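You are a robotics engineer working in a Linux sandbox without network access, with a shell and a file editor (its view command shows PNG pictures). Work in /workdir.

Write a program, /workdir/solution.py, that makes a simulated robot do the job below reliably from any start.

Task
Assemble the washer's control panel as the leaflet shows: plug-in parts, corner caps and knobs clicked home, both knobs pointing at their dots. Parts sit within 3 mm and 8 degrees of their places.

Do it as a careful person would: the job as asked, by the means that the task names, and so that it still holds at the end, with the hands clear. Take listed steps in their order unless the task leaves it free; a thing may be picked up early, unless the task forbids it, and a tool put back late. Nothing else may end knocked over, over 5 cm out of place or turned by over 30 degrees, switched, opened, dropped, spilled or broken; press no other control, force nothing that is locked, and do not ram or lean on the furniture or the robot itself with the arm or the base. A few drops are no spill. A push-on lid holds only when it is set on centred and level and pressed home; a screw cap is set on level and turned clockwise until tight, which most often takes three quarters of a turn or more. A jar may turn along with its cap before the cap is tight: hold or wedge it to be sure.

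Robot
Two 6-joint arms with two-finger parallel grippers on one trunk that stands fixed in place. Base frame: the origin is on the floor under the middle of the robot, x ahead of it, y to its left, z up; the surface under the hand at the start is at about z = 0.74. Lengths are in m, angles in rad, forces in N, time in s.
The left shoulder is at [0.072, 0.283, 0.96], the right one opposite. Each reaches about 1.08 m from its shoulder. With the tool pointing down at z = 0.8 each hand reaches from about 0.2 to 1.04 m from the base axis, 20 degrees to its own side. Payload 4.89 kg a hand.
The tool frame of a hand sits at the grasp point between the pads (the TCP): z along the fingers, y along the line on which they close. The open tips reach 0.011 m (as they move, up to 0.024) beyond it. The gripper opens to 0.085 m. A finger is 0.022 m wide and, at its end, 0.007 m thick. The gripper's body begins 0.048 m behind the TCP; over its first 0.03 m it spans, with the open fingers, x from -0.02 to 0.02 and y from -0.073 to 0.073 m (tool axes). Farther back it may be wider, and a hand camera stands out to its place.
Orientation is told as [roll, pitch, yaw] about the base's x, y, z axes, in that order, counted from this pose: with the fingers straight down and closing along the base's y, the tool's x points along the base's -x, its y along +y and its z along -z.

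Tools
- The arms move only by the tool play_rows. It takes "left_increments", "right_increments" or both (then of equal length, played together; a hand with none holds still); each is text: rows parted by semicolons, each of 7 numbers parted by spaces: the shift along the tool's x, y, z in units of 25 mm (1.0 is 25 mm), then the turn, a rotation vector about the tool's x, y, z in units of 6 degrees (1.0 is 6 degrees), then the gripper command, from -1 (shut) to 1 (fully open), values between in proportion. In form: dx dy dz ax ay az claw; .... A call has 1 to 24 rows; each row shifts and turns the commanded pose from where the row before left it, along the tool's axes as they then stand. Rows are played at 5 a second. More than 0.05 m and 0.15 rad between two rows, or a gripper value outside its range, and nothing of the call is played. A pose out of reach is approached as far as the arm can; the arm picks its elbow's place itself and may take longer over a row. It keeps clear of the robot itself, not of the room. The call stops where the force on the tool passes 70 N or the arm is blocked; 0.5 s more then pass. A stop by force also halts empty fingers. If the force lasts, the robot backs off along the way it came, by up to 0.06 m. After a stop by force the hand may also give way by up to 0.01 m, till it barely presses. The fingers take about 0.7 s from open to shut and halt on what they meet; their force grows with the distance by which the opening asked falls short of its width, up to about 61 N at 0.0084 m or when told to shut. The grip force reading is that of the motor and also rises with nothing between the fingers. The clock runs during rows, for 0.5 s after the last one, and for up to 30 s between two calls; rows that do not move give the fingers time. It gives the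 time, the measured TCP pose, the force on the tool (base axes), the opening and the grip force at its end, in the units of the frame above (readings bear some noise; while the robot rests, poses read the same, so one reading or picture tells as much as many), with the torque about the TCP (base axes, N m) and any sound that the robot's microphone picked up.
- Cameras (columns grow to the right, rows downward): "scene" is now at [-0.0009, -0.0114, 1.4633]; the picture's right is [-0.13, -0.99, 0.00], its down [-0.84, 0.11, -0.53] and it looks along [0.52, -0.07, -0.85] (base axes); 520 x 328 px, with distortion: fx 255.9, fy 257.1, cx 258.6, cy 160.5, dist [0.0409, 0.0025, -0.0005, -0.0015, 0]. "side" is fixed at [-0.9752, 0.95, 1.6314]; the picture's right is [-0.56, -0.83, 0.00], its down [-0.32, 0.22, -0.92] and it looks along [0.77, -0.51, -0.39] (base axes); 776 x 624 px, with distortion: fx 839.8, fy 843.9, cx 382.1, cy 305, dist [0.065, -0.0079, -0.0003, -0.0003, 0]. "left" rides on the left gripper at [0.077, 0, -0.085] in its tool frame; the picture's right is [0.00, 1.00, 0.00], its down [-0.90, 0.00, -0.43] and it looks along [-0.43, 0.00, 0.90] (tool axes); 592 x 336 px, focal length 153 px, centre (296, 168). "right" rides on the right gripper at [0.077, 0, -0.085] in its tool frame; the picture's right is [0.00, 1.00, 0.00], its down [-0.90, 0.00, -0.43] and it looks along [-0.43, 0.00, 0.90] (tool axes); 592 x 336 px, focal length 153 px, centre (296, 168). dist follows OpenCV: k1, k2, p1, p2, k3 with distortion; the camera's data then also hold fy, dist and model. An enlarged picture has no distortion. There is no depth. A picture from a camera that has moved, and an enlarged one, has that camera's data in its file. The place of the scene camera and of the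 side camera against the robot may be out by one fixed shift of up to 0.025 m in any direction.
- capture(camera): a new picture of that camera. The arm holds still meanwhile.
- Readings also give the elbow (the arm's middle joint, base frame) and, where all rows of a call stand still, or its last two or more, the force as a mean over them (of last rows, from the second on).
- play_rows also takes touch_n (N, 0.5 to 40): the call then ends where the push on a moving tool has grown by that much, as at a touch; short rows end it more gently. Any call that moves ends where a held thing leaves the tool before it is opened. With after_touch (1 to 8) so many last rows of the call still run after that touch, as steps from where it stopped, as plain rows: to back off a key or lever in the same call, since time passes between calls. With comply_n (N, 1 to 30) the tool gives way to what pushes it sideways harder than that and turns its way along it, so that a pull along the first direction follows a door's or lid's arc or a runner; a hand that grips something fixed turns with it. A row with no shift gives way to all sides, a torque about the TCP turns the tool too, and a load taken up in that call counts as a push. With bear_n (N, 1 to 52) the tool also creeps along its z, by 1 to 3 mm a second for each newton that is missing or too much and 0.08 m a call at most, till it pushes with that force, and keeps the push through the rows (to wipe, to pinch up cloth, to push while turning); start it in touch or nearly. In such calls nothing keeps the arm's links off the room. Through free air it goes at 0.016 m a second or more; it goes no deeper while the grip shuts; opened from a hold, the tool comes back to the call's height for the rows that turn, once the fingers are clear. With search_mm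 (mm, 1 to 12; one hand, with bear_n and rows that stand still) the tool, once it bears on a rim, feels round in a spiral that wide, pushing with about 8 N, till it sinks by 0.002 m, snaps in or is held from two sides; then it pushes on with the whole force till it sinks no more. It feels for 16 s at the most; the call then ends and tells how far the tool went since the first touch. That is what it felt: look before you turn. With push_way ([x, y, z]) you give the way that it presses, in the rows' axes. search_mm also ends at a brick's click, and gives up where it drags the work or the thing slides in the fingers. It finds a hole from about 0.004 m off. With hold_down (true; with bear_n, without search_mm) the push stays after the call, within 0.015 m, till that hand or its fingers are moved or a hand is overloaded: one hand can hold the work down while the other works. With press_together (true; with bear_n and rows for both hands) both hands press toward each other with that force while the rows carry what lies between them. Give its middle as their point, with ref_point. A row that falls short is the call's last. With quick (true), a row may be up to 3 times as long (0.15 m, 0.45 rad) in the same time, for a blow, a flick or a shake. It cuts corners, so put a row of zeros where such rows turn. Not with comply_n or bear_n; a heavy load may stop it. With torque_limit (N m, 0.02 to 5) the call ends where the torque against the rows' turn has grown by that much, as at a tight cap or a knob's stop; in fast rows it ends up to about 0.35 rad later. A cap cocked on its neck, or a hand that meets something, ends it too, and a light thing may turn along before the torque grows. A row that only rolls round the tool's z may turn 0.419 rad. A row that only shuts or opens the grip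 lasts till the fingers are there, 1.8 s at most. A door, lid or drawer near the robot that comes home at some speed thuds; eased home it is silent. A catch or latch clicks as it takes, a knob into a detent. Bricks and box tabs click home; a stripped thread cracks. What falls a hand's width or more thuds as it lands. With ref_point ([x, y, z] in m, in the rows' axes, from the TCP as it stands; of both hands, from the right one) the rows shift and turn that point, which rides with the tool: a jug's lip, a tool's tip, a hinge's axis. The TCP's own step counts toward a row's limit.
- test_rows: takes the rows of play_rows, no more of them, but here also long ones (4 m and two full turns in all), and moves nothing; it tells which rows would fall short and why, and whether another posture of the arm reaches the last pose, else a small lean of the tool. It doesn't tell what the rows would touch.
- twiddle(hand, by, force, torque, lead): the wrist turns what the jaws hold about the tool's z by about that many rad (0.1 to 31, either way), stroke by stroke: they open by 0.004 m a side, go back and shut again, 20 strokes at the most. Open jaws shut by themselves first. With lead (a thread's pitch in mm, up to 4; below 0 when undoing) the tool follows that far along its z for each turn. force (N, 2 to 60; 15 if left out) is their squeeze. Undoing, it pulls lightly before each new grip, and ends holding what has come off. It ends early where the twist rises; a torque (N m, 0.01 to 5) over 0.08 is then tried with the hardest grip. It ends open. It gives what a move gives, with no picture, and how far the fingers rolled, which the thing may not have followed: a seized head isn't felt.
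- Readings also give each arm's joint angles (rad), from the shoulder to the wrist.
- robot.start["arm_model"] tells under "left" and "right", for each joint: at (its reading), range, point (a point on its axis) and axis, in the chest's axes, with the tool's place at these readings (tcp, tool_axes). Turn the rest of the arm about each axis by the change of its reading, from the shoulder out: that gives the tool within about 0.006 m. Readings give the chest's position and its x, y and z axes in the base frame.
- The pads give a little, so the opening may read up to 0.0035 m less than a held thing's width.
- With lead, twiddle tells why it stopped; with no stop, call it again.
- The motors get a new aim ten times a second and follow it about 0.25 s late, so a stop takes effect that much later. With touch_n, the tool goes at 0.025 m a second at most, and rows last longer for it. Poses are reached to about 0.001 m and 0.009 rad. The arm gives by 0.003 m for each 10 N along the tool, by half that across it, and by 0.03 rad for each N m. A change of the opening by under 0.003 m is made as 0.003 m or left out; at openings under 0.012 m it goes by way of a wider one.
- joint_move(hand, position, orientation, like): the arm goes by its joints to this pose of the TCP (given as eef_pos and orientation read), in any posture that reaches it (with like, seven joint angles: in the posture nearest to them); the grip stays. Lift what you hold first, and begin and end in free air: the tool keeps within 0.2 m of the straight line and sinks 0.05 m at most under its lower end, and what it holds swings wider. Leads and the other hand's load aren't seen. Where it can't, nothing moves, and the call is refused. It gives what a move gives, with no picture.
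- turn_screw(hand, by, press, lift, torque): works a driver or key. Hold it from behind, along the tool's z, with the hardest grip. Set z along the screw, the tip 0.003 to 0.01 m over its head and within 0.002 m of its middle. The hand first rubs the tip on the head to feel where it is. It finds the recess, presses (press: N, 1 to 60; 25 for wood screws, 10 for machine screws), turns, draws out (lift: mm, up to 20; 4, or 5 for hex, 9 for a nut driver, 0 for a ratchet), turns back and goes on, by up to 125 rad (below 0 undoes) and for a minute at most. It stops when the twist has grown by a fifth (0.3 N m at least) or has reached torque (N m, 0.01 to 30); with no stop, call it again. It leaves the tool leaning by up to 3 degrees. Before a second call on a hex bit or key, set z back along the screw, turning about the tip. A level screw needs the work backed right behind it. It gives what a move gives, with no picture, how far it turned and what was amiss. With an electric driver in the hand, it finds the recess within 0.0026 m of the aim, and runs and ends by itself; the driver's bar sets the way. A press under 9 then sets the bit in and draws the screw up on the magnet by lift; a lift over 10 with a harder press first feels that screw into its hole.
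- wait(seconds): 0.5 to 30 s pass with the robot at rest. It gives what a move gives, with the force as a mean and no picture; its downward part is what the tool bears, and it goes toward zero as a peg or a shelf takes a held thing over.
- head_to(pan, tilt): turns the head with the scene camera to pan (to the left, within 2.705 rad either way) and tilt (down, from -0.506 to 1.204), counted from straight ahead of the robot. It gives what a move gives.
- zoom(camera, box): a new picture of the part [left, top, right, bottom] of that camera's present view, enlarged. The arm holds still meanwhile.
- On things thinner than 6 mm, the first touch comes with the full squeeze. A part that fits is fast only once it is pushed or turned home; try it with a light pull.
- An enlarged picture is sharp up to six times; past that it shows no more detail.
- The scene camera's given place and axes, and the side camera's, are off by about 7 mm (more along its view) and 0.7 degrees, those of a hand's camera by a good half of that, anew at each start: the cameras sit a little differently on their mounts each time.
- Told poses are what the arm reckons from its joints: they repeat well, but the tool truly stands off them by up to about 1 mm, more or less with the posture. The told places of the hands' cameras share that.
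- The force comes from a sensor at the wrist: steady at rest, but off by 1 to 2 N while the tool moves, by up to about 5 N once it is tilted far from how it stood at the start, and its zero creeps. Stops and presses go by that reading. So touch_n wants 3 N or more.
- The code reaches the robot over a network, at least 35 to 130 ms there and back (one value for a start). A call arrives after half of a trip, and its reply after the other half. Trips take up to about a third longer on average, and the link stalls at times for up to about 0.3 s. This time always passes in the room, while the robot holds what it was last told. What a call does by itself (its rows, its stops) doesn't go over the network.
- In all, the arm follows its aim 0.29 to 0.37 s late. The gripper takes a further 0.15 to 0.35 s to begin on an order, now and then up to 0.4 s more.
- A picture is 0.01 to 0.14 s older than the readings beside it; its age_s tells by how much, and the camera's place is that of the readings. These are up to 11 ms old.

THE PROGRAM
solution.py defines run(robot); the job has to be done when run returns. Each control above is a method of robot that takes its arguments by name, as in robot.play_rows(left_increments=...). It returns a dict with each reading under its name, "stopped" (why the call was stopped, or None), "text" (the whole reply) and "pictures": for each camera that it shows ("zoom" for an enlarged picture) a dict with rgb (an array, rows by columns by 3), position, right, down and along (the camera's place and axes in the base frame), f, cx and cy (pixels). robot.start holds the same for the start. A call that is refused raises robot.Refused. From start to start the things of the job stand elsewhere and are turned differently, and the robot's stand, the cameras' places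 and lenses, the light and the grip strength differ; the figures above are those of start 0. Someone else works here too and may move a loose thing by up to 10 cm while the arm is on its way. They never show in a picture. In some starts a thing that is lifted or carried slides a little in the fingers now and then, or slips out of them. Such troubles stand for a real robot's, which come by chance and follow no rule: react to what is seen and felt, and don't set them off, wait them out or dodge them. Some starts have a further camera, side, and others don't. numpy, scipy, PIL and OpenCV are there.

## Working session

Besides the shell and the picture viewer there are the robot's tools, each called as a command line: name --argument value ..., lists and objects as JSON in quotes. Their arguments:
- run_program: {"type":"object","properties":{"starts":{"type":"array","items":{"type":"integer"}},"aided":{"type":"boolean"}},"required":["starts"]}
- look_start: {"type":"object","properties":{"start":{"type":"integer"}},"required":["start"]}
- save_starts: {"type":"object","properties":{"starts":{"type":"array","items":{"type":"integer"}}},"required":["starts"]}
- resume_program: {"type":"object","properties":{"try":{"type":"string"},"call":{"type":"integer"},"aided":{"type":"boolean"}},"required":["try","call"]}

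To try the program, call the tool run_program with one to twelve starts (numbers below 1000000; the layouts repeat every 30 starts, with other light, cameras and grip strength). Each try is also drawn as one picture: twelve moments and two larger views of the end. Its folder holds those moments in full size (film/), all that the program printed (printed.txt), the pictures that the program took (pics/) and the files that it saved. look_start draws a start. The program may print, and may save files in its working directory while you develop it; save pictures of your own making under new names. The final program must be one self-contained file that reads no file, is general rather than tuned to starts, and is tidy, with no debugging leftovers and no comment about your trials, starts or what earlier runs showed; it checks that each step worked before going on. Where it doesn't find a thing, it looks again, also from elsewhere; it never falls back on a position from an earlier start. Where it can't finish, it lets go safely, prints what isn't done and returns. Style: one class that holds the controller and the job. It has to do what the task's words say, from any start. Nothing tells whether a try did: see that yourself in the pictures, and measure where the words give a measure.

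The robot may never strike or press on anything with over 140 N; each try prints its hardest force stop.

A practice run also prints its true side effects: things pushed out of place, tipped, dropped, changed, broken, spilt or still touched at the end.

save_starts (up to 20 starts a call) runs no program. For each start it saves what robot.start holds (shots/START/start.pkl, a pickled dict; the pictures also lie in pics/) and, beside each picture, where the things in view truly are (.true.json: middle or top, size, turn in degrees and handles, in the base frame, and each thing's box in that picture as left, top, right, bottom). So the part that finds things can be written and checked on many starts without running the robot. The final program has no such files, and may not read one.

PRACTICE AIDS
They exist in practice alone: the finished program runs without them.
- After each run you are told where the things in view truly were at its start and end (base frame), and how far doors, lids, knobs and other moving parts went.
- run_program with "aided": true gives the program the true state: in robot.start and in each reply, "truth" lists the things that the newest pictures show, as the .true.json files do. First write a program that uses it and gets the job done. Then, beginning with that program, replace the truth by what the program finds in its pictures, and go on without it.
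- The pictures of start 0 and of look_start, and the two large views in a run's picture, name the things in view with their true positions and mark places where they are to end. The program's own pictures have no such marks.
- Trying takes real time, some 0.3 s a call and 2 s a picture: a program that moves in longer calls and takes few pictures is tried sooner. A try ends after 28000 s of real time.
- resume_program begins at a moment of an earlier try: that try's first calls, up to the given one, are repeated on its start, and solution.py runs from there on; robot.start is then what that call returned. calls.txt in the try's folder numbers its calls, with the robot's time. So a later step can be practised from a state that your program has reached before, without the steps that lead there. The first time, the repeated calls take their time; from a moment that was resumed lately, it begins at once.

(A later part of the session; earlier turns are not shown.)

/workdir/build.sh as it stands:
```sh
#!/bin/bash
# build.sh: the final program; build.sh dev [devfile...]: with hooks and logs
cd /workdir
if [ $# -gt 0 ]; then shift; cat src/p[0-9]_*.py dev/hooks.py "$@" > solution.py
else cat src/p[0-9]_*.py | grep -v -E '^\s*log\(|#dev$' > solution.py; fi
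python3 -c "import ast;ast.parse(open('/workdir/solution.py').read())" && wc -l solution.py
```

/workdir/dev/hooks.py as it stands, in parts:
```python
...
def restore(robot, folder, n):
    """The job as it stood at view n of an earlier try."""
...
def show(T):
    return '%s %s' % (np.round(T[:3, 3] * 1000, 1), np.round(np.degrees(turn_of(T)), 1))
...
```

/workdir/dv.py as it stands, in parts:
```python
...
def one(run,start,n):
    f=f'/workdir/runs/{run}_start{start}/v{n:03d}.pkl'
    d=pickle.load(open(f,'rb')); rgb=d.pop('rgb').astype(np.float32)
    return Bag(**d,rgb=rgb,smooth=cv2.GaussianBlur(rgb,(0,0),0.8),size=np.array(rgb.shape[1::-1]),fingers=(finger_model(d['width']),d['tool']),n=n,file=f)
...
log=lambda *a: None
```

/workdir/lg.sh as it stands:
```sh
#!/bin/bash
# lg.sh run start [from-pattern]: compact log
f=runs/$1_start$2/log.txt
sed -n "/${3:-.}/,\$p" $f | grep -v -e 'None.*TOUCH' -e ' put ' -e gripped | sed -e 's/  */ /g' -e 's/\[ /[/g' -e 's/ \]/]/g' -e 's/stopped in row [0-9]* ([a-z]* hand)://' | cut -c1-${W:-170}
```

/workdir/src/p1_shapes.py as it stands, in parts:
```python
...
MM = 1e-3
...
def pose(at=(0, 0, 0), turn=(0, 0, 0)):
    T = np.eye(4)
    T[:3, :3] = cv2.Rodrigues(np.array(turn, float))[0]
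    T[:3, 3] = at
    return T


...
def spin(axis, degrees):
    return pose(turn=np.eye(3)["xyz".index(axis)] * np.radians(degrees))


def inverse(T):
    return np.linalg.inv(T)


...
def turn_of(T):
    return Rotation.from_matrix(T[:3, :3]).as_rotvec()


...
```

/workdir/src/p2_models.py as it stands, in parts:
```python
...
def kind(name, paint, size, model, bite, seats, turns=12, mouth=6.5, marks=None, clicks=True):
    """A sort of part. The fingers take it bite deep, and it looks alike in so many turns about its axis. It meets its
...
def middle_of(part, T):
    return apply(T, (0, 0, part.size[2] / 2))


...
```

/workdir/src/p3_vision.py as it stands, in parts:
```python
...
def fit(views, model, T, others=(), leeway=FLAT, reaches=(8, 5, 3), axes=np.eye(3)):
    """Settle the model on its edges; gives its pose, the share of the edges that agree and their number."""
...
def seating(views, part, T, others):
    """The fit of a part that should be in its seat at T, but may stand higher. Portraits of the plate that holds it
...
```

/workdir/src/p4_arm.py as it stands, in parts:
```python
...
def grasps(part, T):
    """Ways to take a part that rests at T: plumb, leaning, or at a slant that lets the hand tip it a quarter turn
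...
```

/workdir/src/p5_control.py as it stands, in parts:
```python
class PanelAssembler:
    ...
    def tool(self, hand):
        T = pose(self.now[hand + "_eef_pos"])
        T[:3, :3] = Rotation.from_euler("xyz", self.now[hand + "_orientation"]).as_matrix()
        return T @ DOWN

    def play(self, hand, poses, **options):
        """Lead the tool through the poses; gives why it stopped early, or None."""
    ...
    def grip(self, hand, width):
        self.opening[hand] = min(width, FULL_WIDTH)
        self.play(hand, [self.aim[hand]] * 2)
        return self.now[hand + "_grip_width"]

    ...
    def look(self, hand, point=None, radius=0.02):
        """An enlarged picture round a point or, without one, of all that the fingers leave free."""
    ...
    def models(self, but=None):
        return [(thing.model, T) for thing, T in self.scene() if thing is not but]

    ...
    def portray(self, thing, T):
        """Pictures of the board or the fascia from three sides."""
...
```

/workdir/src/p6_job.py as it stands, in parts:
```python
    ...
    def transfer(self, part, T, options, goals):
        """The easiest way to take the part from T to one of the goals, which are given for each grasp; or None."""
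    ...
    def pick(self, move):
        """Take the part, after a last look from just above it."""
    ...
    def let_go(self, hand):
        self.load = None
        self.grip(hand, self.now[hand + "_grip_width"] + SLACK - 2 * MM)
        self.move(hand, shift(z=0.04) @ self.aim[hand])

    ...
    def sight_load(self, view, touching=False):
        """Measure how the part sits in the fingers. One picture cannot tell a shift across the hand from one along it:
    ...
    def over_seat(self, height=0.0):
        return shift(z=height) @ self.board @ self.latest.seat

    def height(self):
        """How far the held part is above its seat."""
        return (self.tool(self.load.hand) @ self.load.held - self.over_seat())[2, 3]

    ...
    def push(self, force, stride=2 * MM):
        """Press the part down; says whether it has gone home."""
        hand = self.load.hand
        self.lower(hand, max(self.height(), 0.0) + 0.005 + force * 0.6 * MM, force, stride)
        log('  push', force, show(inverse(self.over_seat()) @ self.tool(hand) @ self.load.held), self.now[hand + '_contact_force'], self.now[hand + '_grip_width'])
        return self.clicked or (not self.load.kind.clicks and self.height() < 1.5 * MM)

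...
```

View /workdir/v/a.png

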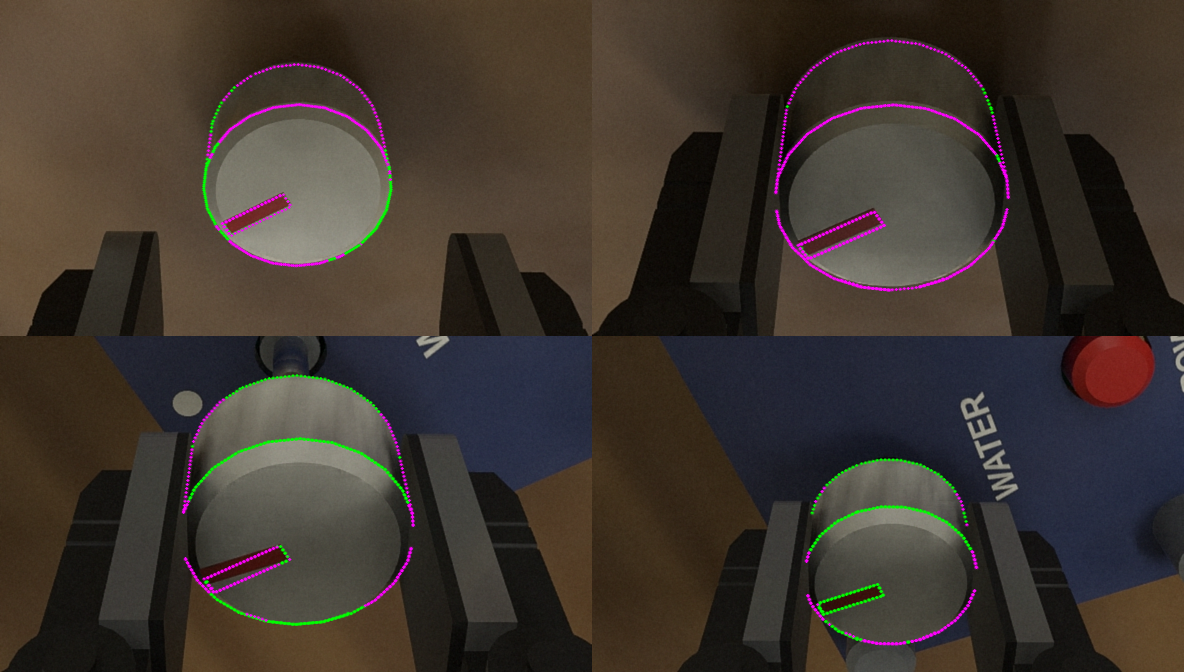

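```bash
cd /workdir && python3 - <<'E'
from dv import *
for n in (270,271,272,273): 
    v=one('020',49,n); print(n,v.call,v.tag)
E
cat > dev/r5.py <<'E'
def run(robot):
    job = restore(robot, '020_start49', 272)
    job.now = robot.start
    part, seat = job.latest.kind, job.latest.seat
    def measure():
        thing, face = job.face()
        views = job.portray(thing, job.board @ face)
        job.board = views[-1].plate @ inverse(face)
        found = seating(views, part, job.board @ seat, job.models())
        log('seen', show(job.board), found.share, show(inverse(job.board @ seat) @ found.pose))
        return found.pose
    T = measure()
    for extra in (0, 12, 0):
        goal = job.board @ seat @ spin('z', extra)
        move = job.transfer(part, T, [g for g in grasps(part, T) if g.style == 'plumb'], lambda _: [(goal, 0)])
        move.seat = seat; job.latest = move
        job.pick(move)
        hand = move.hand
        log('held', show(inverse(goal) @ job.tool(hand) @ move.held), job.now[hand + '_torque'], job.now[hand + '_contact_force'])
        err = turn_of(inverse(job.tool(hand) @ move.held) @ goal)[2]
        axis = job.tool(hand) @ move.held
        poses = [axis @ pose(turn=(0, 0, err * s)) @ inverse(axis) @ job.aim[hand] for s in (0.25, 0.5, 0.75, 1, 1)]
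        job.play(hand, poses, torque_limit=0.3)
        log('turned', job.now['text'], job.now[hand + '_torque'])
        job.sight_load(job.look(hand, middle_of(part, goal), part.radius + 0.008), touching=True)
        log('held', show(inverse(goal) @ job.tool(hand) @ move.held))
        job.let_go(hand)
        T = measure()
E
./build.sh dev dev/r5.py
```

```text
270 723 confirm/portray/portrait
271 725 confirm/portray/portrait
272 727 confirm/portray/portrait
273 729 do_step/recover/find_board
1713 solution.py
```

resume_program --try "020_start49" --call 727

```text
start 49: the program ran to its end; ended at 1170 s after 60 calls; force stops 0; side effects: none; picture: runs/021_start49/film.png
truly, at the start (base frame, m): control board middle [0.454, 0.009, 0.768], turned -92.0 degrees; power button middle [0.581, 0.062, 0.756], turned -139.0 degrees; programme button middle [0.568, -0.138, 0.756], turned 155.0 degrees; programme button middle [0.36, -0.379, 0.756], turned -106.0 degrees; programme button middle [0.466, -0.229, 0.756], turned -26.0 degrees; programme button middle [0.283, -0.219, 0.756], turned 84.0 degrees; start button middle [0.518, -0.277, 0.756], turned -10.0 degrees; panel fascia middle [0.292, -0.003, 0.75], turned -95.0 degrees; motor relay middle [0.542, 0.188, 0.748], turned -4.0 degrees; pump relay middle [0.56, 0.342, 0.748], turned -53.0 degrees; valve relay middle [0.355, 0.42, 0.748], turned -81.0 degrees; fuse carrier middle [0.405, 0.254, 0.745], turned -150.0 degrees; display module middle [0.328, 0.264, 0.752], turned 164.0 degrees; round buzzer middle [0.513, 0.323, 0.749], turned 34.0 degrees; corner cap middle [0.355, 0.19, 0.748], turned 7.0 degrees; corner cap middle [0.527, 0.247, 0.748], turned -90.0 degrees
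truly, at the end (base frame, m): control board middle [0.455, 0.01, 0.768], turned -93.0 degrees; power button middle [0.429, 0.102, 0.774], turned -141.0 degrees; programme button middle [0.426, 0.03, 0.774], turned -178.0 degrees; programme button middle [0.427, 0.066, 0.774], turned -18.0 degrees; programme button middle [0.422, -0.042, 0.774], turned -29.0 degrees; programme button middle [0.424, -0.006, 0.774], turned 111.0 degrees; start button middle [0.421, -0.078, 0.774], turned 17.0 degrees; panel fascia middle [0.455, 0.011, 0.79], turned -93.0 degrees; motor relay middle [0.482, 0.071, 0.763], turned -93.0 degrees; pump relay middle [0.476, -0.053, 0.763], turned 87.0 degrees; valve relay middle [0.454, 0.133, 0.763], turned -92.0 degrees; fuse carrier middle [0.447, -0.069, 0.763], turned -92.0 degrees; display module middle [0.483, 0.009, 0.768], turned 88.0 degrees; round buzzer middle [0.443, -0.111, 0.762], turned 31.0 degrees; corner cap middle [0.423, 0.148, 0.792], turned 5.0 degrees; corner cap middle [0.499, 0.145, 0.792], turned -92.0 degrees
```

```bash
cd /workdir && for s in 40 44 48 41 47; do echo == $s; ./lg.sh 020 $s | grep -B6 -A9 TROUBLE | cut -c1-190 | head -60; done
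```

```text
== 40
 411.9 c254 PLAN fuse plumb left [564.7 5.1 745.5] [80.9 46.7 46.7] -> [568.7 9.1 745.5] [87.8 23.5 23.5] score 16.6 w 22.0 +9.0
 419.1 c256 pick 90 0.95 150 [0. 0. -0.1] [0. -0.1 -0.] 0.0309
 423.9 c259 down [-0.4 1.6 -0.5] [0. 0. 0.2]
 436.0 c267 examine fuse 92 [(0.82, [0.5, -0.9, 0.0]), (0.63, [0.9, 0.5, 0.0]), (0.55, [-0.5, 0.9, 0.0]), (0.48, [-0.9, -0.5, 0.0])]
 441.9 c269 mark 93 0.92 0.571
 441.9 c269 PLAN fuse tipping left [568.8 9. 745.5] [87.7 23.8 23.8] -> [5.744e+02 -5.000e-01 7.400e+02] [-0. 0. 30.4] score 16.5 w 22.0 +9.0
 441.9 c269 TROUBLE fuse the left arm has no clear way
 457.8 c279 newcomer -0.11
 470.8 c286 newcomer -0.1
 473.8 c289 examine fuse 103 [(0.88, [0.5, -0.9, 0.0]), (0.84, [0.9, 0.5, 0.0]), (0.63, [-0.5, 0.9, 0.0]), (0.51, [-0.9, -0.5, 0.0])]
 479.7 c291 mark 104 0.99 0.597
 479.7 c291 PLAN fuse tipping right [569.4 8.7 745.5] [87.7 23.7 23.7] -> [574.9 -0.8 740.] [-0. 0. 120.2] score 16.5 w 22.0 +9.0
 487.4 c294 pick 105 0.89 178 [-0.2 0. -0.8] [-0. -0. -0.] 0.0309
 491.1 c296 down [-0.6 -0.8 0.5] [0. 0.1 0.1]
 505.4 c304 examine fuse 107 [(0.91, [0.0, 0.0, 1.0]), (0.78, [0.5, -0.9, 0.0]), (0.69, [0.0, 0.0, -1.0]), (0.64, [-0.5, 0.9, 0.0])]
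 505.4 c304 mark 107 0.91 0.604
--
 604.3 c366 ~ snap  TOUCH
 604.3 c366 push 30 [-0. 0.3 -0.3] [0.2 0.3 -0.] [-0.4, -0.4, -6.2] 0.0241
 617.8 c375 seen 127 3 [-0. 0.4 0.] [0. 0. 0.] 0.79 [-0.1 -0.1 -0.1] [0. 0. 0.]
 626.2 c379 examine red button 131 [(0.79, [0.0, 0.0, 1.0]), (0.26, [-0.2, -1.0, -0.1]), (0.25, [0.0, -0.0, -1.0]), (0.21, [0.9, 0.3, -0.1])]
 626.2 c379 PLAN red button plumb right [573.6 -250. 740.] [0. 0. 0.] -> [416.2 27.1 758.] [0. 0. 30.4] score 13.6 w 16.0 +9.0
 629.6 c381 pick 132 0.0 243 [-0.8 -0.1 0.] [0. 0. 0.] 0.0248
 629.6 c381 TROUBLE red button it is no longer where it was
 650.3 c393 newcomer -0.03
 664.1 c400 newcomer -0.02
 668.1 c403 examine red button 142 [(0.82, [0.0, 0.0, 1.0]), (0.25, [0.0, -0.0, -1.0]), (0.18, [1.0, -0.2, -0.1]), (0.17, [0.9, 0.4, -0.1])]
 668.1 c403 PLAN red button plumb right [593.9 -336.1 740.] [0. 0. 0.] -> [416.5 27.1 758.] [0. 0. 30.2] score 12.8 w 16.0 +9.0
 671.5 c405 pick 143 0.86 243 [-0.4 0.1 0.] [0. 0. 0.] 0.0252
 676.3 c408 down [-0.5 -0.1 -0.2] [0.1 0.3 0.2]
 677.8 c410 load 144 [0.53] 276 [0. -0.2 0.] [0.1 -0.2 -0.]
 681.2 c412 load 145 [0.49, 0.39, 0.25] 276 [0. -0. 0.3] [0.1 0.3 -0.]
 681.2 c413 board 146 0.8 1073 [-0. -0.1 0.] [0. 0. -0.]
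== 44
 326.1 c161 mark 51 1.0 0.433
 326.1 c161 PLAN orange relay plumb left [542.3 298.8 740.] [0. 0. 76.2] -> [497.3 24.5 752.3] [-0. -0. -114.4] score 8.7 w 17.0 +9.0
 331.2 c163 pick 52 1.0 249 [-0.1 -0.3 0.] [0. 0. 0.1] 0.0265
 335.1 c165 down [-0. -0.2 -0.] [-0.1 0. -0.3]
 336.9 c167 load 53 [0.8] 239 [0.5 -0.1 0.] [0. 0.3 0.1]
 341.8 c168 ~ None  the held thing left the tool; the commanded pose is now the measured one
 341.8 c168 TROUBLE orange relay it slipped out of the fingers
 357.9 c180 newcomer 0.84
 371.1 c186 inspect orange relay 59 3 0.71 [512.2 145.7 759.8] [44. 97.3 98.5] [520. 153. 763.]
 371.1 c186 PLAN orange relay odd left [512.2 145.7 759.8] [44. 97.3 98.5] -> [410.1 216.5 748.5] [77.3 55. 55.] score 24.4 w 20.1 +5.0
 385.6 c188 pick 62 0.82 146 [0.2 -0. 0.3] [-0. 0.3 0.] 0.0251
 390.8 c191 down [-0.8 -0.3 0.] [-0.3 -0.2 -0.]
 394.4 c193 ~ None  the held thing left the tool; the commanded pose is now the measured one
 394.4 c193 TROUBLE orange relay it slipped out of the fingers
 410.5 c205 newcomer 0.76
 423.4 c211 inspect orange relay 68 3 0.91 [519.3 152.4 761.5] [-96.5 -47.2 -96.5] [526. 162. 765.]
 423.4 c211 PLAN orange relay odd left [519.3 152.4 761.5] [-96.5 -47.2 -96.5] -> [399.3 192.4 750.] [-96.4 -46.7 -96.4] score 27.9 w 27.0 +6.1
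 439.0 c213 pick 71 0.96 126 [-0. 0.2 -0.] [0. 0. -0.] 0.0335
 442.9 c215 down [0.5 0.3 -0.5] [-0. -0.3 -0.2]
 454.2 c223 examine orange relay 73 [(1.0, [0.6, 0.8, 0.0]), (0.6, [0.6, 0.8, 0.0]), (0.54, [-0.6, -0.8, 0.0]), (0.53, [0.0, -0.0, -1.0])]
 460.9 c225 mark 74 0.98 0.374
 460.9 c225 PLAN orange relay tipping left [398.8 191.8 750.] [-40.7 83.2 40.7] -> [405.6 200.5 740.] [0. -0. 22.2] score 16.5 w 17.0 +9.0
 468.0 c228 pick 75 0.77 155 [0. 0. -0.9] [-0.1 0. 0.] 0.0259
--
1112.4 c649 push 4 [-0.4 -0.5 2.2] [-0. -0.3 -0.] [-1.0, 0.1, 1.2] 0.0159
1113.9 c650 push 12 [-0.4 -0.6 2.2] [-0. -0.3 -0.] [-1.1, 0.3, 1.9] 0.0159
1115.7 c651 ~ snap  TOUCH
1115.7 c651 push 20 [-0.5 -0.7 0.8] [-0. -0.3 -0.] [-2.1, 0.5, -0.1] 0.0159
1126.1 c659 seen 233 3 [0.1 -0. 0.] [0. 0. -0.2] 0.93 [-0.7 -0.8 0.8] [0. 0. 0.]
1129.7 c662 examine corner cap 237 [(0.88, [0.0, 0.0, 1.0]), (0.68, [0.0, -0.0, -1.0]), (0.35, [0.2, 1.0, -0.0]), (0.33, [-0.3, -1.0, -0.0])]
1129.7 c662 TROUBLE corner cap no arm can take it from where it is
1145.9 c672 newcomer 0.0
1149.4 c675 examine corner cap 244 [(0.95, [0.0, 0.0, 1.0]), (0.89, [0.0, -0.0, -1.0]), (0.39, [-0.2, -1.0, -0.0]), (0.37, [0.2, 1.0, -0.0])]
1149.4 c675 PLAN corner cap plumb left [393.2 327.5 740.] [0. 0. 0.] -> [593.3 200.9 784.] [0. 0. 5.6] score 11.8 w 16.0 +9.0
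1153.5 c677 pick 245 0.93 157 [0.2 -0. 0.] [0. 0. 0.] 0.0251
1158.6 c680 down [1. 0.7 0.] [-0.1 -0.1 -0.]
1160.3 c682 load 246 [0.49] 150 [0.6 -0.1 -0.] [0. 1.1 -0.]
1163.3 c684 load 247 [0.69, 0.69, 0.08] 150 [-0. 0. 0.] [-0.1 0.1 0.]
1163.3 c685 board 248 0.94 200 [0.4 -0.1 0.] [0. 0. 0.]
1164.9 c687 load 249 [0.67, 0.71, 0.06] 137 [0. 0.1 -0.3] [-0.2 -0.5 0.]
== 48
 61.5 c29 left board [534.9 82.6 740.] [0. 0. -87.9] mount [-1.2 -1.9 4.2] [-0.1 0.6 -0.7]
 92.0 c46 fascia [378.8 30.1 740.] [-0. -0. -100.2] leaflet [720.3 39.2 740.] [0. 0. -86.2]
 114.3 c63 examine yellow relay 25 [(0.84, [-1.0, -0.1, 0.0]), (0.61, [1.0, 0.1, 0.0]), (0.57, [-1.0, -0.1, 0.0]), (0.47, [0.0, 0.0, -1.0])]
 117.2 c65 mark 26 0.99 0.349
 117.2 c65 PLAN yellow relay plumb left [386.3 357.8 748.5] [71.5 -65.8 -65.8] -> [424.4 363.1 748.5] [82.3 -43.1 -43.1] score 16.7 w 20.0 +9.0
 119.6 c67 pick 27 0.0 215 [0. 0. 0.] [0. 0. 0.] 0.0292
 119.6 c67 TROUBLE yellow relay it is no longer where it was
 139.0 c78 newcomer -0.08
 145.7 c84 newcomer -0.0
 154.9 c89 examine yellow relay 37 [(0.85, [-1.0, -0.1, 0.0]), (0.71, [1.0, 0.1, 0.0]), (0.61, [-1.0, -0.1, 0.0]), (0.42, [0.0, 0.0, -1.0])]
 157.8 c91 mark 38 0.99 0.339
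 157.8 c91 PLAN yellow relay plumb left [412.8 414.1 748.5] [72.7 -63.7 -63.7] -> [430.6 419.4 748.5] [83.1 -40.9 -40.9] score 16.7 w 20.0 +9.0
 159.7 c93 pick 39 0.99 217 [0.5 0. -0.1] [0. 0. 0.] 0.0292
 164.3 c96 down [-0.4 0.3 -0.] [-0.2 -0.2 0.1]
 175.4 c104 examine yellow relay 41 [(0.92, [-0.8, -0.6, 0.0]), (0.78, [0.8, 0.6, 0.0]), (0.63, [-0.8, -0.6, 0.0]), (0.54, [0.8, 0.6, 0.0])]
 178.9 c106 mark 42 0.99 0.406
 178.9 c106 PLAN yellow relay tipping left [430.6 418.9 748.5] [83.1 -40.8 -40.8] -> [421.9 412.2 740.] [0. 0. -172.3] score 15.8 w 20.0 +9.0
 187.3 c108 TROUBLE yellow relay the left arm did not get there (it fell short)
 210.9 c121 newcomer -0.08
 217.6 c127 newcomer -0.0
 237.7 c135 inspect yellow relay 51 3 0.89 [430.8 418.9 748.5] [83.1 -40.5 -41.] [423. 414. 752.]
 237.7 c135 PLAN yellow relay odd left [430.8 418.9 748.5] [83.1 -40.5 -41.] -> [433. 413.6 748.5] [72.8 -63.5 -63.5] score 33.1 w 20.0 +6.1
 247.8 c138 pick 54 0.98 209 [0.4 0. 0.1] [0. -0. -0.] 0.0256
 251.4 c140 down [0.8 0.2 -0.4] [-0.1 0.1 0.1]
 261.8 c148 examine yellow relay 56 [(0.87, [-1.0, -0.1, 0.0]), (0.65, [-1.0, -0.1, 0.0]), (0.61, [1.0, 0.1, 0.0]), (0.46, [-0.1, 1.0, 0.0])]
 264.8 c150 mark 57 0.99 0.343
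 264.8 c150 PLAN yellow relay plumb left [434.1 413.6 748.5] [73. -63.1 -63.1] -> [431.9 418.9 748.5] [83.3 -40.3 -40.3] score 16.7 w 20.0 +9.0
 266.8 c152 pick 58 1.0 214 [0.5 0. 0.1] [0. -0. -0.] 0.0296
 271.3 c155 down [-0.7 -0.2 0.8] [-0.2 -0.3 -0.3]
 282.3 c163 examine yellow relay 60 [(0.95, [-0.8, -0.6, 0.0]), (0.74, [0.8, 0.6, 0.0]), (0.57, [-0.8, -0.6, 0.0]), (0.54, [0.8, 0.6, 0.0])]
 285.9 c165 mark 61 0.99 0.398
 285.9 c165 PLAN yellow relay tipping left [432.2 418.7 748.5] [83.3 -40.3 -40.3] -> [423.6 411.8 740.] [0. 0. -171.7] score 15.8 w 20.0 +9.0
 294.5 c167 TROUBLE yellow relay the left arm did not get there (it fell short)
 318.1 c180 newcomer -0.08
 324.9 c186 newcomer -0.0
 345.0 c194 inspect yellow relay 70 3 0.91 [432.3 418.6 748.7] [-46.3 -96.3 96.5] [425. 413. 752.]
 345.0 c194 PLAN yellow relay odd left [432.3 418.6 748.7] [-46.3 -96.3 96.5] -> [422.1 422.6 748.5] [-9.1 122.9 -122.9] score 33.1 w 22.4 +5.2
 357.4 c196 pick 73 1.0 140 [-0.1 0. 0.2] [-0. 0.2 -0.] 0.0268
 362.0 c199 down [0.3 -0.7 0.6] [0.1 -0.3 0.]
 373.6 c207 examine orange relay 75 [(0.98, [0.8, -0.6, 0.0]), (0.63, [0.8, -0.6, 0.0]), (0.56, [0.6, 0.8, 0.0]), (0.52, [-0.6, -0.8, 0.0])]
 380.1 c209 mark 76 0.99 0.446
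 380.1 c209 PLAN orange relay plumb left [526. 313.8 748.5] [82.9 41.5 41.5] -> [463.9 308.5 748.5] [72.4 64.2 64.2] score 16.6 w 20.0 +9.0
== 41
 253.4 c144 tamp True -0.00091678075529944 [0.5, 0.3, 4.7]
 263.9 c151 seen 50 3 [0.2 2.1 0.] [0. 0. -0.] 0.96 [-0.1 0.1 -0.4] [0. 0. -0.1]
 267.5 c155 examine blue relay 54 [(0.9, [-0.6, -0.8, 0.0]), (0.68, [0.6, 0.8, 0.0]), (0.58, [-0.6, -0.8, 0.0]), (0.49, [0.8, -0.6, 0.0])]
 271.7 c157 mark 55 0.99 0.44
 271.7 c157 PLAN blue relay tipping left [724.7 217.5 748.5] [86.2 -30.5 -30.5] -> [717.8 208.9 740.] [0. 0. -38.9] score 16.4 w 20.0 +9.0
 274.5 c159 pick 56 0.01 302 [1.8 0. -2.2] [0. -18.2 -0.] 0.0288
 274.5 c159 TROUBLE blue relay it is no longer where it was
 300.8 c171 newcomer -0.08
 314.3 c178 newcomer -0.03
 323.6 c182 examine blue relay 66 [(0.88, [-0.7, -0.7, 0.0]), (0.68, [0.7, 0.7, 0.0]), (0.58, [0.7, -0.7, 0.0]), (0.55, [-0.7, -0.8, 0.0])]
 327.9 c184 mark 67 0.99 0.436
 327.9 c184 PLAN blue relay tipping left [783.5 225.3 748.5] [85.5 -33.1 -33.1] -> [776.1 217.2 740.] [-0. -0. -42.3] score 16.4 w 20.0 +9.0
 330.6 c186 pick 68 1.0 278 [0.6 0. 0.1] [0. 0.1 0.] 0.0288
 334.4 c188 down [-0.1 0.5 0.] [0.2 -0.2 -0.1]
 349.0 c196 examine blue relay 70 [(0.96, [0.0, 0.0, 1.0]), (0.74, [0.0, 0.0, -1.0]), (0.65, [0.7, -0.7, 0.0]), (0.64, [-0.7, 0.7, 0.0])]
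 349.0 c196 mark 70 0.96 0.456
--
 391.8 c229 mark 83 0.72 0.502
 391.8 c229 PLAN buzzer plumb left [793.8 4.9 740.] [0. 0. 0.] -> [663.8 -222.5 752.3] [0. 0. 30.6] score 8.4 w 18.0 +9.0
 396.2 c231 pick 84 0.79 219 [-0.6 0. 0.] [0. 0. 0.] 0.0273
 401.1 c234 down [0. -0.4 0.2] [0.1 0.2 -0.1]
 402.8 c236 load 85 [0.56] 207 [-0. -0. 0.] [0.4 0.6 -0.]
 405.6 c237 ~ None  the held thing left the tool; the commanded pose is now the measured one
 405.6 c237 TROUBLE buzzer it slipped out of the fingers
 437.2 c253 newcomer -0.04
 452.7 c261 newcomer -0.02
 455.9 c264 examine buzzer 95 [(0.55, [0.0, 0.0, 1.0]), (0.37, [0.0, -0.0, -1.0]), (0.33, [0.1, 1.0, -0.0]), (0.29, [-0.1, -1.0, -0.0])]
 455.9 c264 mark 95 0.55 0.504
 455.9 c264 PLAN buzzer odd right [705.2 -260.2 740.] [0. 0. 0.] -> [765.2 -300.2 740.] [-0. -0. -90.] score 28.8 w 18.1 +5.0
 465.6 c266 pick 96 0.58 209 [-0.1 -0.1 0.] [0. 0. 0.] 0.0231
 470.4 c269 down [-0.4 0. -1.] [-0.3 0.4 -0.1]
 482.8 c277 examine buzzer 98 [(0.67, [0.0, 0.0, 1.0]), (0.49, [0.0, -0.0, -1.0]), (0.28, [-0.2, 1.0, -0.0]), (0.26, [-0.1, -1.0, -0.0])]
 482.8 c277 mark 98 0.67 0.521
--
 584.6 c352 examine display 125 [(0.43, [-0.8, -0.6, 0.0]), (0.32, [0.0, 0.0, -1.0]), (0.28, [0.6, -0.8, 0.0]), (0.19, [0.9, 0.5, 0.0])]
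 590.2 c355 mark 126 0.89 0.501
 590.2 c355 PLAN display tipping left [665.5 381.4 752.] [82.5 -42.5 -42.5] -> [652.9 372.4 740.] [0. 0. -84.6] score 16.0 w 54.0 +9.0
 593.1 c357 pick 127 0.97 791 [0.8 0. 0.6] [0. 0.2 0.] 0.0627
 598.0 c360 down [0. -0.4 -0.6] [0. 0. -0.1]
 605.3 c362 ~ None  the held thing left the tool; the commanded pose is now the measured one
 605.3 c362 TROUBLE display the left arm did not get there ( the held thing left the tool; the commanded pose is now the measured one)
 607.3 c363 TROUBLE display it slipped out of the fingers
 638.3 c379 newcomer -0.21
 652.9 c387 newcomer -0.14
 662.5 c392 examine display 137 [(0.8, [0.0, 0.0, 1.0]), (0.32, [0.3, 0.9, 0.0]), (0.3, [0.0, -0.0, -1.0]), (0.27, [0.9, -0.3, 0.0])]
 662.5 c392 mark 137 0.8 0.491
 662.5 c392 PLAN display plumb left [629. 350.9 740.] [0. 0. 70.3] -> [698.7 -99.9 752.3] [0. 0. -89.7] score 11.7 w 24.0 +9.0
 668.5 c394 pick 138 0.94 736 [-0.2 -0. 0.] [0. 0. 0.] 0.0332
 672.2 c396 down [0. 0.2 -0.9] [-0. 0.1 0.]
 673.7 c398 load 139 [0.87] 792 [0.5 0.1 0.] [0.1 -0. -0.8]
 680.5 c401 load 140 [0.77, 0.76, 0.19] 790 [0. 0. -0.1] [-0.1 -0. 0.]
== 47
 498.3 c303 push 20 [-0.3 -0.1 0.3] [0.2 -0.2 -0.] [0.4, -0.2, 1.1] 0.0179
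 508.4 c312 seen 108 3 [0.2 0. 0.] [0. 0. 0.1] 0.72 [-0.1 0.1 -0.1] [0. 0. 0.]
 512.6 c316 examine fuse 112 [(0.92, [-1.0, -0.3, 0.0]), (0.8, [-0.3, 1.0, 0.0]), (0.74, [0.3, -1.0, 0.0]), (0.68, [1.0, 0.3, 0.0])]
 515.7 c318 mark 113 0.97 0.631
 515.7 c318 PLAN fuse tipping left [609.5 401.4 745.5] [76.2 -57.2 -57.2] -> [599. 398.3 740.] [0. 0. -73.8] score 14.5 w 22.0 +9.0
 518.2 c320 pick 114 0.0 245 [0. 0. 0.] [-0. 0. 0.] 0.0311
 518.2 c320 TROUBLE fuse it is no longer where it was
 536.6 c331 newcomer -0.13
 549.7 c338 newcomer -0.11
 558.2 c342 examine fuse 124 [(0.93, [-1.0, -0.3, 0.0]), (0.78, [-0.3, 1.0, 0.0]), (0.74, [0.3, -1.0, 0.0]), (0.64, [1.0, 0.3, 0.0])]
 561.7 c344 mark 125 1.0 0.631
 561.7 c344 PLAN fuse tipping left [610.3 485.4 745.5] [76.4 -56.7 -56.7] -> [599.8 482.2 740.] [0. 0. -73.2] score 16.7 w 22.0 +9.0
 564.2 c346 pick 126 0.97 244 [-0.1 0. 0.1] [-0. -0.1 -0.] 0.0308
 567.9 c348 down [-0.2 -0. -0.1] [-0.1 0.2 -0.3]
 582.2 c356 examine fuse 128 [(0.98, [0.0, 0.0, 1.0]), (0.87, [0.3, -1.0, 0.0]), (0.86, [-0.3, 1.0, 0.0]), (0.74, [0.0, 0.0, -1.0])]
 582.2 c356 mark 128 0.98 0.599
--
 596.3 c365 load 131 [0.74, 0.42, 0.11] 313 [0. -0. -0.1] [0.1 0.1 -0.1]
 596.3 c366 board 132 0.8 1727 [0. -0.7 0.] [0. 0. -0.]
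 598.0 c368 load 133 [0.78, 0.49, 0.15] 271 [0. -0.1 0.1] [0.3 -0. 0.4]
 598.0 c368 board 133 0.84 701 [-0.2 -0.3 0.] [0. 0. -0.]
 598.0 c368 off [0.8 -1.5 10.3] [-0.1 0.3 -0.1]
 599.6 c369 ~ None  the held thing left the tool; the commanded pose is now the measured one
 599.6 c369 TROUBLE fuse it slipped out of the fingers
 614.8 c381 newcomer 0.22
 627.4 c387 inspect fuse 139 3 0.81 [498.2 -64.2 762.] [-64.1 60.5 -72.6] [510. -62. 767.]
 627.4 c387 PLAN fuse odd left [498.2 -64.2 762.] [-64.1 60.5 -72.6] -> [483.2 -194.5 745.5] [-31.3 109.1 -109.1] score 25.1 w 22.0 +5.1
 641.2 c389 pick 142 0.89 99 [0. -0.1 -0.4] [-0. 0.5 -0.1] 0.0269
 645.0 c391 down [-0.7 -0.6 -0.6] [-0.1 -0.3 0.1]
 666.4 c402 examine fuse 144 [(0.97, [0.5, -0.8, 0.0]), (0.78, [0.8, 0.5, 0.0]), (0.69, [-0.5, 0.8, 0.0]), (0.48, [-0.8, -0.5, 0.0])]
 672.4 c404 mark 145 0.98 0.561
 672.4 c404 PLAN fuse tipping right [483.6 -194.9 745.5] [87.4 25.5 25.5] -> [489.5 -204.1 740.] [-0. 0. 92.5] score 16.6 w 22.0 +9.0
 680.4 c407 pick 146 0.86 176 [0.1 0. -0.8] [0. -0.2 -0.] 0.0311
```

```bash
cd /workdir && cat runs/021_start49/log.txt | grep -v "^[a-z]*_\|^chest\|^head\|^clock" | cut -c1-220; grep -n -A8 "^10[5-9] \|^16[4-8] " runs/020_start48/motion.txt | head -30; sed -n 105,110p runs/020_start48/calls.txt | cut -c1-600
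```

```text
1096.6 c733 seen [454.1  10.5 740. ] [ -0.   -0.  -92.7] 0.98857754 [ 0.2 -0.   0.4] [ 0.   0.  -6.4]
1107.8 c737 pick 276 0.98 339 [-0.1  0.1  0. ] [ 0.   0.  -0.3] 0.0404
1111.7 c739   down [ 0.2 -0.1 -0.8] [0.  0.2 0. ]
1113.4 c740 gripped 0.0308 58.7 [0.7, 0.4, -0.1]
1113.4 c741 load 277 [0.8] 419 [ 0.2 -0.1  0. ] [-0.  -0.1  0.1]
1113.4 c741 held [ 0.3 -0.   0.6] [ 0.2  0.1 -6.9] [0.05, 0.13, 0.0] [0.7, 0.4, -0.1]
1114.6 c742     ~ None stopped in row 3 (left hand): the torque grew by the amount asked; the commanded pose is now the measured one
1114.6 c742 turned clock: 1114.6
left joints allow a turn about the tool's z of: [3.665, -2.269]
stopped in row 3 (left hand): the torque grew by the amount asked; the commanded pose is now the measured one [-0.03, 0.09, 0.24]
1114.6 c743 load 278 [0.79] 422 [-0.1  0.   0. ] [-0.  -0.   0.9]
1114.6 c743 held [ 0.4 -0.   0.6] [ 0.2  0.2 -6.9]
1125.9 c752 seen [454.   10.8 740. ] [ -0.   -0.  -92.5] 0.9535132 [ 0.4 -0.   0.4] [ 0.   0.  -6.6]
1129.5 c754 pick 282 0.98 338 [-0.1  0.5  0. ] [ 0.   0.  -0.3] 0.0404
1134.4 c757   down [ 0.  -0.4 -0.1] [ 0.2  0.2 -0.1]
1135.9 c758 gripped 0.0308 59.0 [0.9, -1.7, 0.1]
1135.9 c759 load 283 [0.79] 420 [ 0.3 -0.1  0. ] [-0.1 -0.3 -0.1]
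1135.9 c759 held [0.9 0.3 0.7] [  0.3   0.1 -19. ] [-0.05, 0.07, -0.02] [0.9, -1.7, 0.1]
1137.0 c760     ~ None stopped in row 2 (left hand): the torque grew by the amount asked; the commanded pose is now the measured one
1137.0 c760 turned clock: 1137.0
left joints allow a turn about the tool's z of: [3.665, -2.269]
stopped in row 2 (left hand): the torque grew by the amount asked; the commanded pose is now the measured one [-0.05, -0.05, 0.65]
1137.0 c761 load 284 [0.79] 419 [0. 0. 0.] [-0.  0.  2.]
1137.0 c761 held [0.9 0.3 0.7] [  0.3   0.1 -19.1]
1148.3 c770 seen [454.3  10.5 740. ] [ -0.   -0.  -92.5] 0.95902175 [ 0.3 -0.   0.5] [ 0.   0.  -6.3]
1151.9 c772 pick 288 0.99 337 [-0.1  0.4  0. ] [ 0.   0.  -0.7] 0.04
1155.7 c774   down [ 0.6 -0.5 -0. ] [-0.2  0.  -0.1]
1157.2 c775 gripped 0.0308 58.4 [-0.3, 0.6, -1.0]
1157.2 c776 load 289 [0.8] 415 [ 0.1 -0.1  0. ] [ 0.  -0.2  0. ]
1157.2 c776 held [0.3 0.2 0.6] [ 0.2  0.2 -7. ] [0.16, 0.02, -0.02] [-0.3, 0.6, -1.0]
1158.4 c777     ~ None stopped in row 3 (left hand): the torque grew by the amount asked; the commanded pose is now the measured one
1158.4 c777 turned clock: 1158.4
left joints allow a turn about the tool's z of: [3.665, -2.269]
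stopped in row 3 (left hand): the torque grew by the amount asked; the commanded pose is now the measured one [0.02, 0.18, 0.56]
1158.4 c778 load 290 [0.79] 420 [-0.  0. -0.] [-0.   0.   1.5]
1158.4 c778 held [0.4 0.2 0.6] [ 0.2  0.1 -7.2]
1169.7 c787 seen [454.1  10.8 740. ] [ -0.   -0.  -92.5] 0.96796465 [ 0.3 -0.   0.5] [ 0.   0.  -6.6]
63:105 178.9 left 0.45314 0.41265 0.87869 0.0 0.0 0.0 0.3974 0.3923 0.831 0.002 0.002 0.66 0.0 -0.1 1.2 0.0268 0
64:107 185.3 left 0.39687 0.3925 0.83123 0.0 0.0 0.6601 0.4061 0.3986 1.0135 0.534 0.543 -1.628 2.0 0.5 0.9 0.0296 0
65:108 187.3 left 0.40486 0.39897 1.01302 0.5386 0.5416 -1.6249 0.4085 0.4008 0.9772 -0.002 0.963 -2.487 2.0 1.1 0.3 0.0296 0
66:109 192.8 left 0.4085 0.4008 0.9772 -0.002 0.963 -2.487 0.5188 0.0839 1.0957 -0.002 0.004 0.002 -0.3 0.5 -0.1 0.0296 0
67-110 193.7 left 0.51856 0.08364 1.09517 0.0 0.0 -0.0 0.5188 0.0841 1.0957 -0.002 0.004 0.002 -0.4 0.4 0.2 0.0296 0
68-112 196.9 left 0.51856 0.08364 1.09517 0.0 0.0 -0.0 0.3975 0.4011 1.0648 -0.006 0.007 -0.002 0.6 -0.3 0.5 0.0296 0
69-114 200.1 left 0.39818 0.4008 1.06582 0.0 0.0 0.0 0.3602 0.6519 1.069 -0.002 0.003 1.017 0.1 -0.2 0.3 0.0296 0
70-115 205.3 right 0.36 -0.651 1.07 0.0 0.0 -1.0177 0.5591 0.1935 0.8964 -0.005 0.007 -0.002 -0.1 0.2 -0.3 0.0852 0
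71-116 206.4 right 0.5591 0.1935 0.8964 -0.005 0.007 -0.002 0.5604 0.194 0.9 0.004 -0.002 -0.002 0.2 0.4 -1.0 0.0852 0
72-118 208.6 right 0.56029 0.19385 0.89954 0.0 0.0 -0.0004 0.6506 0.0839 0.8997 0.004 -0.002 -0.002 0.2 0.8 0.3 0.0852 0
73-120 210.9 right 0.65025 0.08382 0.89954 0.0 0.0 -0.0004 0.561 -0.0265 0.8994 0.003 -0.002 0.007 0.2 0.1 0.2 0.0852 0
74-122 213.2 right 0.56021 -0.02615 0.89954 0.0 0.0 -0.0004 0.4051 -0.081 0.8986 0.004 -0.002 -0.002 0.1 0.5 -0.1 0.0852 0
--
103:164 285.9 left 0.4545 0.41203 0.87869 0.0 0.0 0.0 0.4 0.3911 0.8313 0.003 0.002 0.667 0.2 -0.8 1.2 0.0268 0
104:166 292.3 left 0.39885 0.39171 0.83123 0.0 0.0 0.672 0.4087 0.398 1.0131 0.534 0.543 -1.62 1.5 1.0 0.0 0.0296 0
105:167 294.5 left 0.40674 0.39836 1.01302 0.5378 0.5424 -1.615 0.4105 0.4005 0.9675 -0.007 0.956 -2.484 1.4 1.5 0.5 0.0296 0
106:168 300.0 left 0.4105 0.4005 0.9675 -0.007 0.956 -2.484 0.5196 0.084 1.0962 0.002 0.0 0.0 1.2 -0.3 0.3 0.0296 0
107-169 300.8 left 0.51867 0.08386 1.09517 0.0 0.0 0.0 0.5196 0.0841 1.0963 0.0 -0.002 0.0 0.9 -0.1 0.3 0.0296 0
108-171 304.1 left 0.51867 0.08386 1.09517 0.0 0.0 0.0 0.3998 0.3997 1.0664 -0.002 -0.005 0.002 0.0 -0.8 0.1 0.0296 0
109-173 307.3 left 0.40018 0.4005 1.06582 0.0 0.0 -0.0 0.3587 0.6509 1.0705 -0.003 -0.001 1.021 1.2 -0.3 0.8 0.0296 0
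110-174 312.5 right 0.36 -0.651 1.07 0.0 0.0 -1.0177 0.557 0.1944 0.9001 -0.002 -0.004 0.003 -0.3 0.4 -0.3 0.0852 0
111-175 313.6 right 0.557 0.1944 0.9001 -0.002 -0.004 0.003 0.5602 0.1938 0.9002 0.0 -0.004 0.003 0.0 0.4 -0.3 0.0852 0
112-177 315.9 right 0.56025 0.19357 0.89954 0.0 0.0 -0.0003 0.6503 0.0835 0.8998 0.0 -0.004 0.003 0.3 0.4 -0.3 0.0852 0
113-179 318.1 right 0.65022 0.08355 0.89954 0.0 0.0 -0.0003 0.5601 -0.0267 0.8996 0.001 0.002 0.002 0.3 0.0 -0.2 0.0852 0
114-181 320.4 right 0.56019 -0.02643 0.89954 0.0 0.0 -0.0003 0.4044 -0.081 0.8998 0.001 0.002 0.002 -0.1 0.3 0.0 0.0852 0
105 178.9 s play_rows
106 178.9 s zoom
107 185.3 s play_rows
108 187.3 s play_rows
109 192.8 s play_rows
110 193.7 s play_rows
```

```bash
cd /workdir && cat > dev/r5.py <<'E'
def run(robot):
    job = restore(robot, '020_start49', 269)
    job.now = robot.start
    move = job.load; hand = move.hand; part = move.kind
    def see(tag):
        view = job.look(hand, job.over_seat(job.height() / 2)[:3, 3], move.kind.radius + 0.02)
        f = fit([view], part.model, view.tool @ move.held, job.models(), (0.001, 0.001, 0.004, 0.01, 0.01, 0.2), (14, 8, 4, 3))
        log(tag, view.n, round(f.share, 2), 'seat', show(inverse(job.over_seat()) @ f.pose), 'held', show(inverse(move.held) @ inverse(view.tool) @ f.pose), job.now[hand + '_torque'], job.now[hand + '_grip_width'])
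    see('hover')
    for force, stride in ((4, 2), (12, 2), (20, 2), (30, 2), (40, 4)):
        job.push(force, stride * MM); see(force)
    job.load = None
    job.grip(hand, 0.04); see('open')
E
./build.sh dev dev/r5.py; python3 -c "
from dv import *
print(one('020',49,269).call)"
```

```text
1698 solution.py
714
```

resume_program --try "020_start49" --call 714

```text
start 49: the program crashed; ended at 1081 s after 12 calls; force stops 0; side effects: none; picture: runs/022_start49/film.png
truly, at the start (base frame, m): control board middle [0.454, 0.009, 0.768], turned -92.0 degrees; power button middle [0.581, 0.062, 0.756], turned -139.0 degrees; programme button middle [0.568, -0.138, 0.756], turned 155.0 degrees; programme button middle [0.36, -0.379, 0.756], turned -106.0 degrees; programme button middle [0.466, -0.229, 0.756], turned -26.0 degrees; programme button middle [0.283, -0.219, 0.756], turned 84.0 degrees; start button middle [0.518, -0.277, 0.756], turned -10.0 degrees; panel fascia middle [0.292, -0.003, 0.75], turned -95.0 degrees; motor relay middle [0.542, 0.188, 0.748], turned -4.0 degrees; pump relay middle [0.56, 0.342, 0.748], turned -53.0 degrees; valve relay middle [0.355, 0.42, 0.748], turned -81.0 degrees; fuse carrier middle [0.405, 0.254, 0.745], turned -150.0 degrees; display module middle [0.328, 0.264, 0.752], turned 164.0 degrees; round buzzer middle [0.513, 0.323, 0.749], turned 34.0 degrees; corner cap middle [0.355, 0.19, 0.748], turned 7.0 degrees; corner cap middle [0.527, 0.247, 0.748], turned -90.0 degrees
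truly, at the end (base frame, m): control board middle [0.455, 0.01, 0.768], turned -93.0 degrees; power button middle [0.429, 0.102, 0.774], turned -141.0 degrees; programme button middle [0.426, 0.03, 0.774], turned -178.0 degrees; programme button middle [0.428, 0.066, 0.774], turned -18.0 degrees; programme button middle [0.422, -0.042, 0.774], turned -29.0 degrees; programme button middle [0.424, -0.006, 0.774], turned 111.0 degrees; start button middle [0.421, -0.078, 0.774], turned 17.0 degrees; panel fascia middle [0.455, 0.011, 0.79], turned -93.0 degrees; motor relay middle [0.482, 0.071, 0.763], turned -93.0 degrees; pump relay middle [0.476, -0.053, 0.763], turned 87.0 degrees; valve relay middle [0.454, 0.133, 0.763], turned -92.0 degrees; fuse carrier middle [0.447, -0.069, 0.763], turned -92.0 degrees; display module middle [0.483, 0.009, 0.768], turned 88.0 degrees; round buzzer middle [0.443, -0.111, 0.762], turned 31.0 degrees; corner cap middle [0.423, 0.148, 0.792], turned 5.0 degrees; corner cap middle [0.499, 0.144, 0.792], turned -92.0 degrees
Traceback (most recent call last):
  File "solution.py", line 1698, in run
    job.grip(hand, 0.04); see('open')
                          ~~~^^^^^^^^
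  File "solution.py", line 1691, in see
    view = job.look(hand, job.over_seat(job.height() / 2)[:3, 3], move.kind.radius + 0.02)
                                        ~~~~~~~~~~^^
  File "solution.py", line 1425, in height
    return (self.tool(self.load.hand) @ self.load.held - self.over_seat())[2, 3]
                      ^^^^^^^^^^^^^^
AttributeError: 'NoneType' object has no attribute 'hand'
```

```bash
cd /workdir && cat runs/022_start49/log.txt | cut -c1-220; grep -h "load" runs/020_start*/log.txt runs/019_start3[267]/log.txt | awk '{print $NF}' | tr -d ']' | awk '{a=$1<0?-$1:$1; if(a>2) print}' | wc -l; for f in runs/020_start*/log.txt; do sed -n '/PLAN knob/,$p' $f | grep -E "seen|gripped|snap|push" | tr -s ' ' | cut -d' ' -f3- | awk '/gripped/{w=$2} /push/{p=$2} /seen/{printf "%s p%s %s | ", w, p, $NF}'; echo; done
```

```text
1067.7 c715 hover 270 0.81 seat [ 0.1  0.  16.7] [ 0.   0.1 -0.2] held [ 0.2 -0.1  0.2] [-0.1 -0.1 -0. ] [0.04, 0.03, 0.01] 0.0304
1070.4 c716     ~ None stopped in row 10 (right hand): TOUCH
1070.4 c716   push 4 [0.2 0.2 1.8] [ 0.1  0.2 -0.2] [0.4, 0.3, 0.7] 0.0304
1070.4 c717 4 271 0.88 seat [ 0.1 -0.   1.9] [ 0.1  0.1 -0.4] held [ 0.1 -0.   0.2] [ 0.  -0.1 -0.2] [-0.06, 0.05, 0.01] 0.0304
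1072.1 c718     ~ None stopped in row 5 (right hand): TOUCH
1072.1 c718   push 12 [0.1 0.3 1.8] [ 0.1  0.2 -0.2] [-0.1, -0.2, 1.6] 0.0304
1072.1 c719 12 272 0.86 seat [ 0.1 -0.1  1.9] [ 0.   0.1 -0.2] held [ 0.1 -0.   0.1] [-0.1 -0.1 -0.1] [-0.03, 0.0, 0.02] 0.0304
1074.2 c720     ~ None stopped in row 7 (right hand): TOUCH
1074.2 c720   push 20 [0.2 0.4 1.8] [ 0.1  0.2 -0.2] [0.0, 0.1, 2.1] 0.0304
1074.2 c721 20 273 0.86 seat [0.1 0.1 1.9] [ 0.1  0.1 -0.3] held [ 0.1 -0.   0.2] [-0.  -0.1 -0.2] [-0.07, 0.06, 0.03] 0.0304
1076.7 c722     ~ None stopped in row 9 (right hand): TOUCH
1076.7 c722   push 30 [0.1 0.4 1.7] [ 0.1  0.2 -0.2] [-0.2, -0.3, 2.2] 0.0304
1076.7 c723 30 274 0.85 seat [0.2 0.1 2. ] [ 0.2 -0.3 -0.7] held [ 0.3 -0.   0.3] [ 0.1 -0.5 -0.5] [0.04, 0.0, 0.02] 0.0304
1079.1 c724     ~ snap stopped in row 8 (right hand): TOUCH
1079.1 c724   push 40 [-1.   0.7 -5.9] [ 0.3  0.5 -0.1] [0.2, 2.2, 1.7] 0.03
1079.1 c725 40 275 0.83 seat [ 0.2 -0.2  0.8] [ 0.2  0.2 -6.5] held [ 1.5 -0.6  6.5] [-0.1 -0.5 -6.5] [0.04, 0.06, 0.04] 0.03
3
0.0307 p40 -1.5] | 0.0307 p30 -0.] | 
0.0308 p30 0.2] | 0.0308 p20 0.1] | 
0.0309 p30 0.3] | 0.0309 p20 0.2] | 
0.0308 p20 0.2] | 0.0308 p40 -0.2] | 
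0.0308 p20 0.] | 0.0308 p40 0.3] | 
0.0307 p30 0.4] | 0.0307 p40 0.3] | 
0.0308 p30 -0.9] | 0.0308 p40 0.3] | 
gripped p20 0.3] | 0.0307 p30 0.5] | 
gripped ppush 0.3] | 0.0308 p30 0.4] | 
0.0308 p40 -0.9] | 0.0308 p20 0.2] | 
0.0308 p40 -0.6] | 0.0308 p40 -0.7] | 
0.0308 p20 -0.2] | 0.0308 p40 -6.4] | 
```

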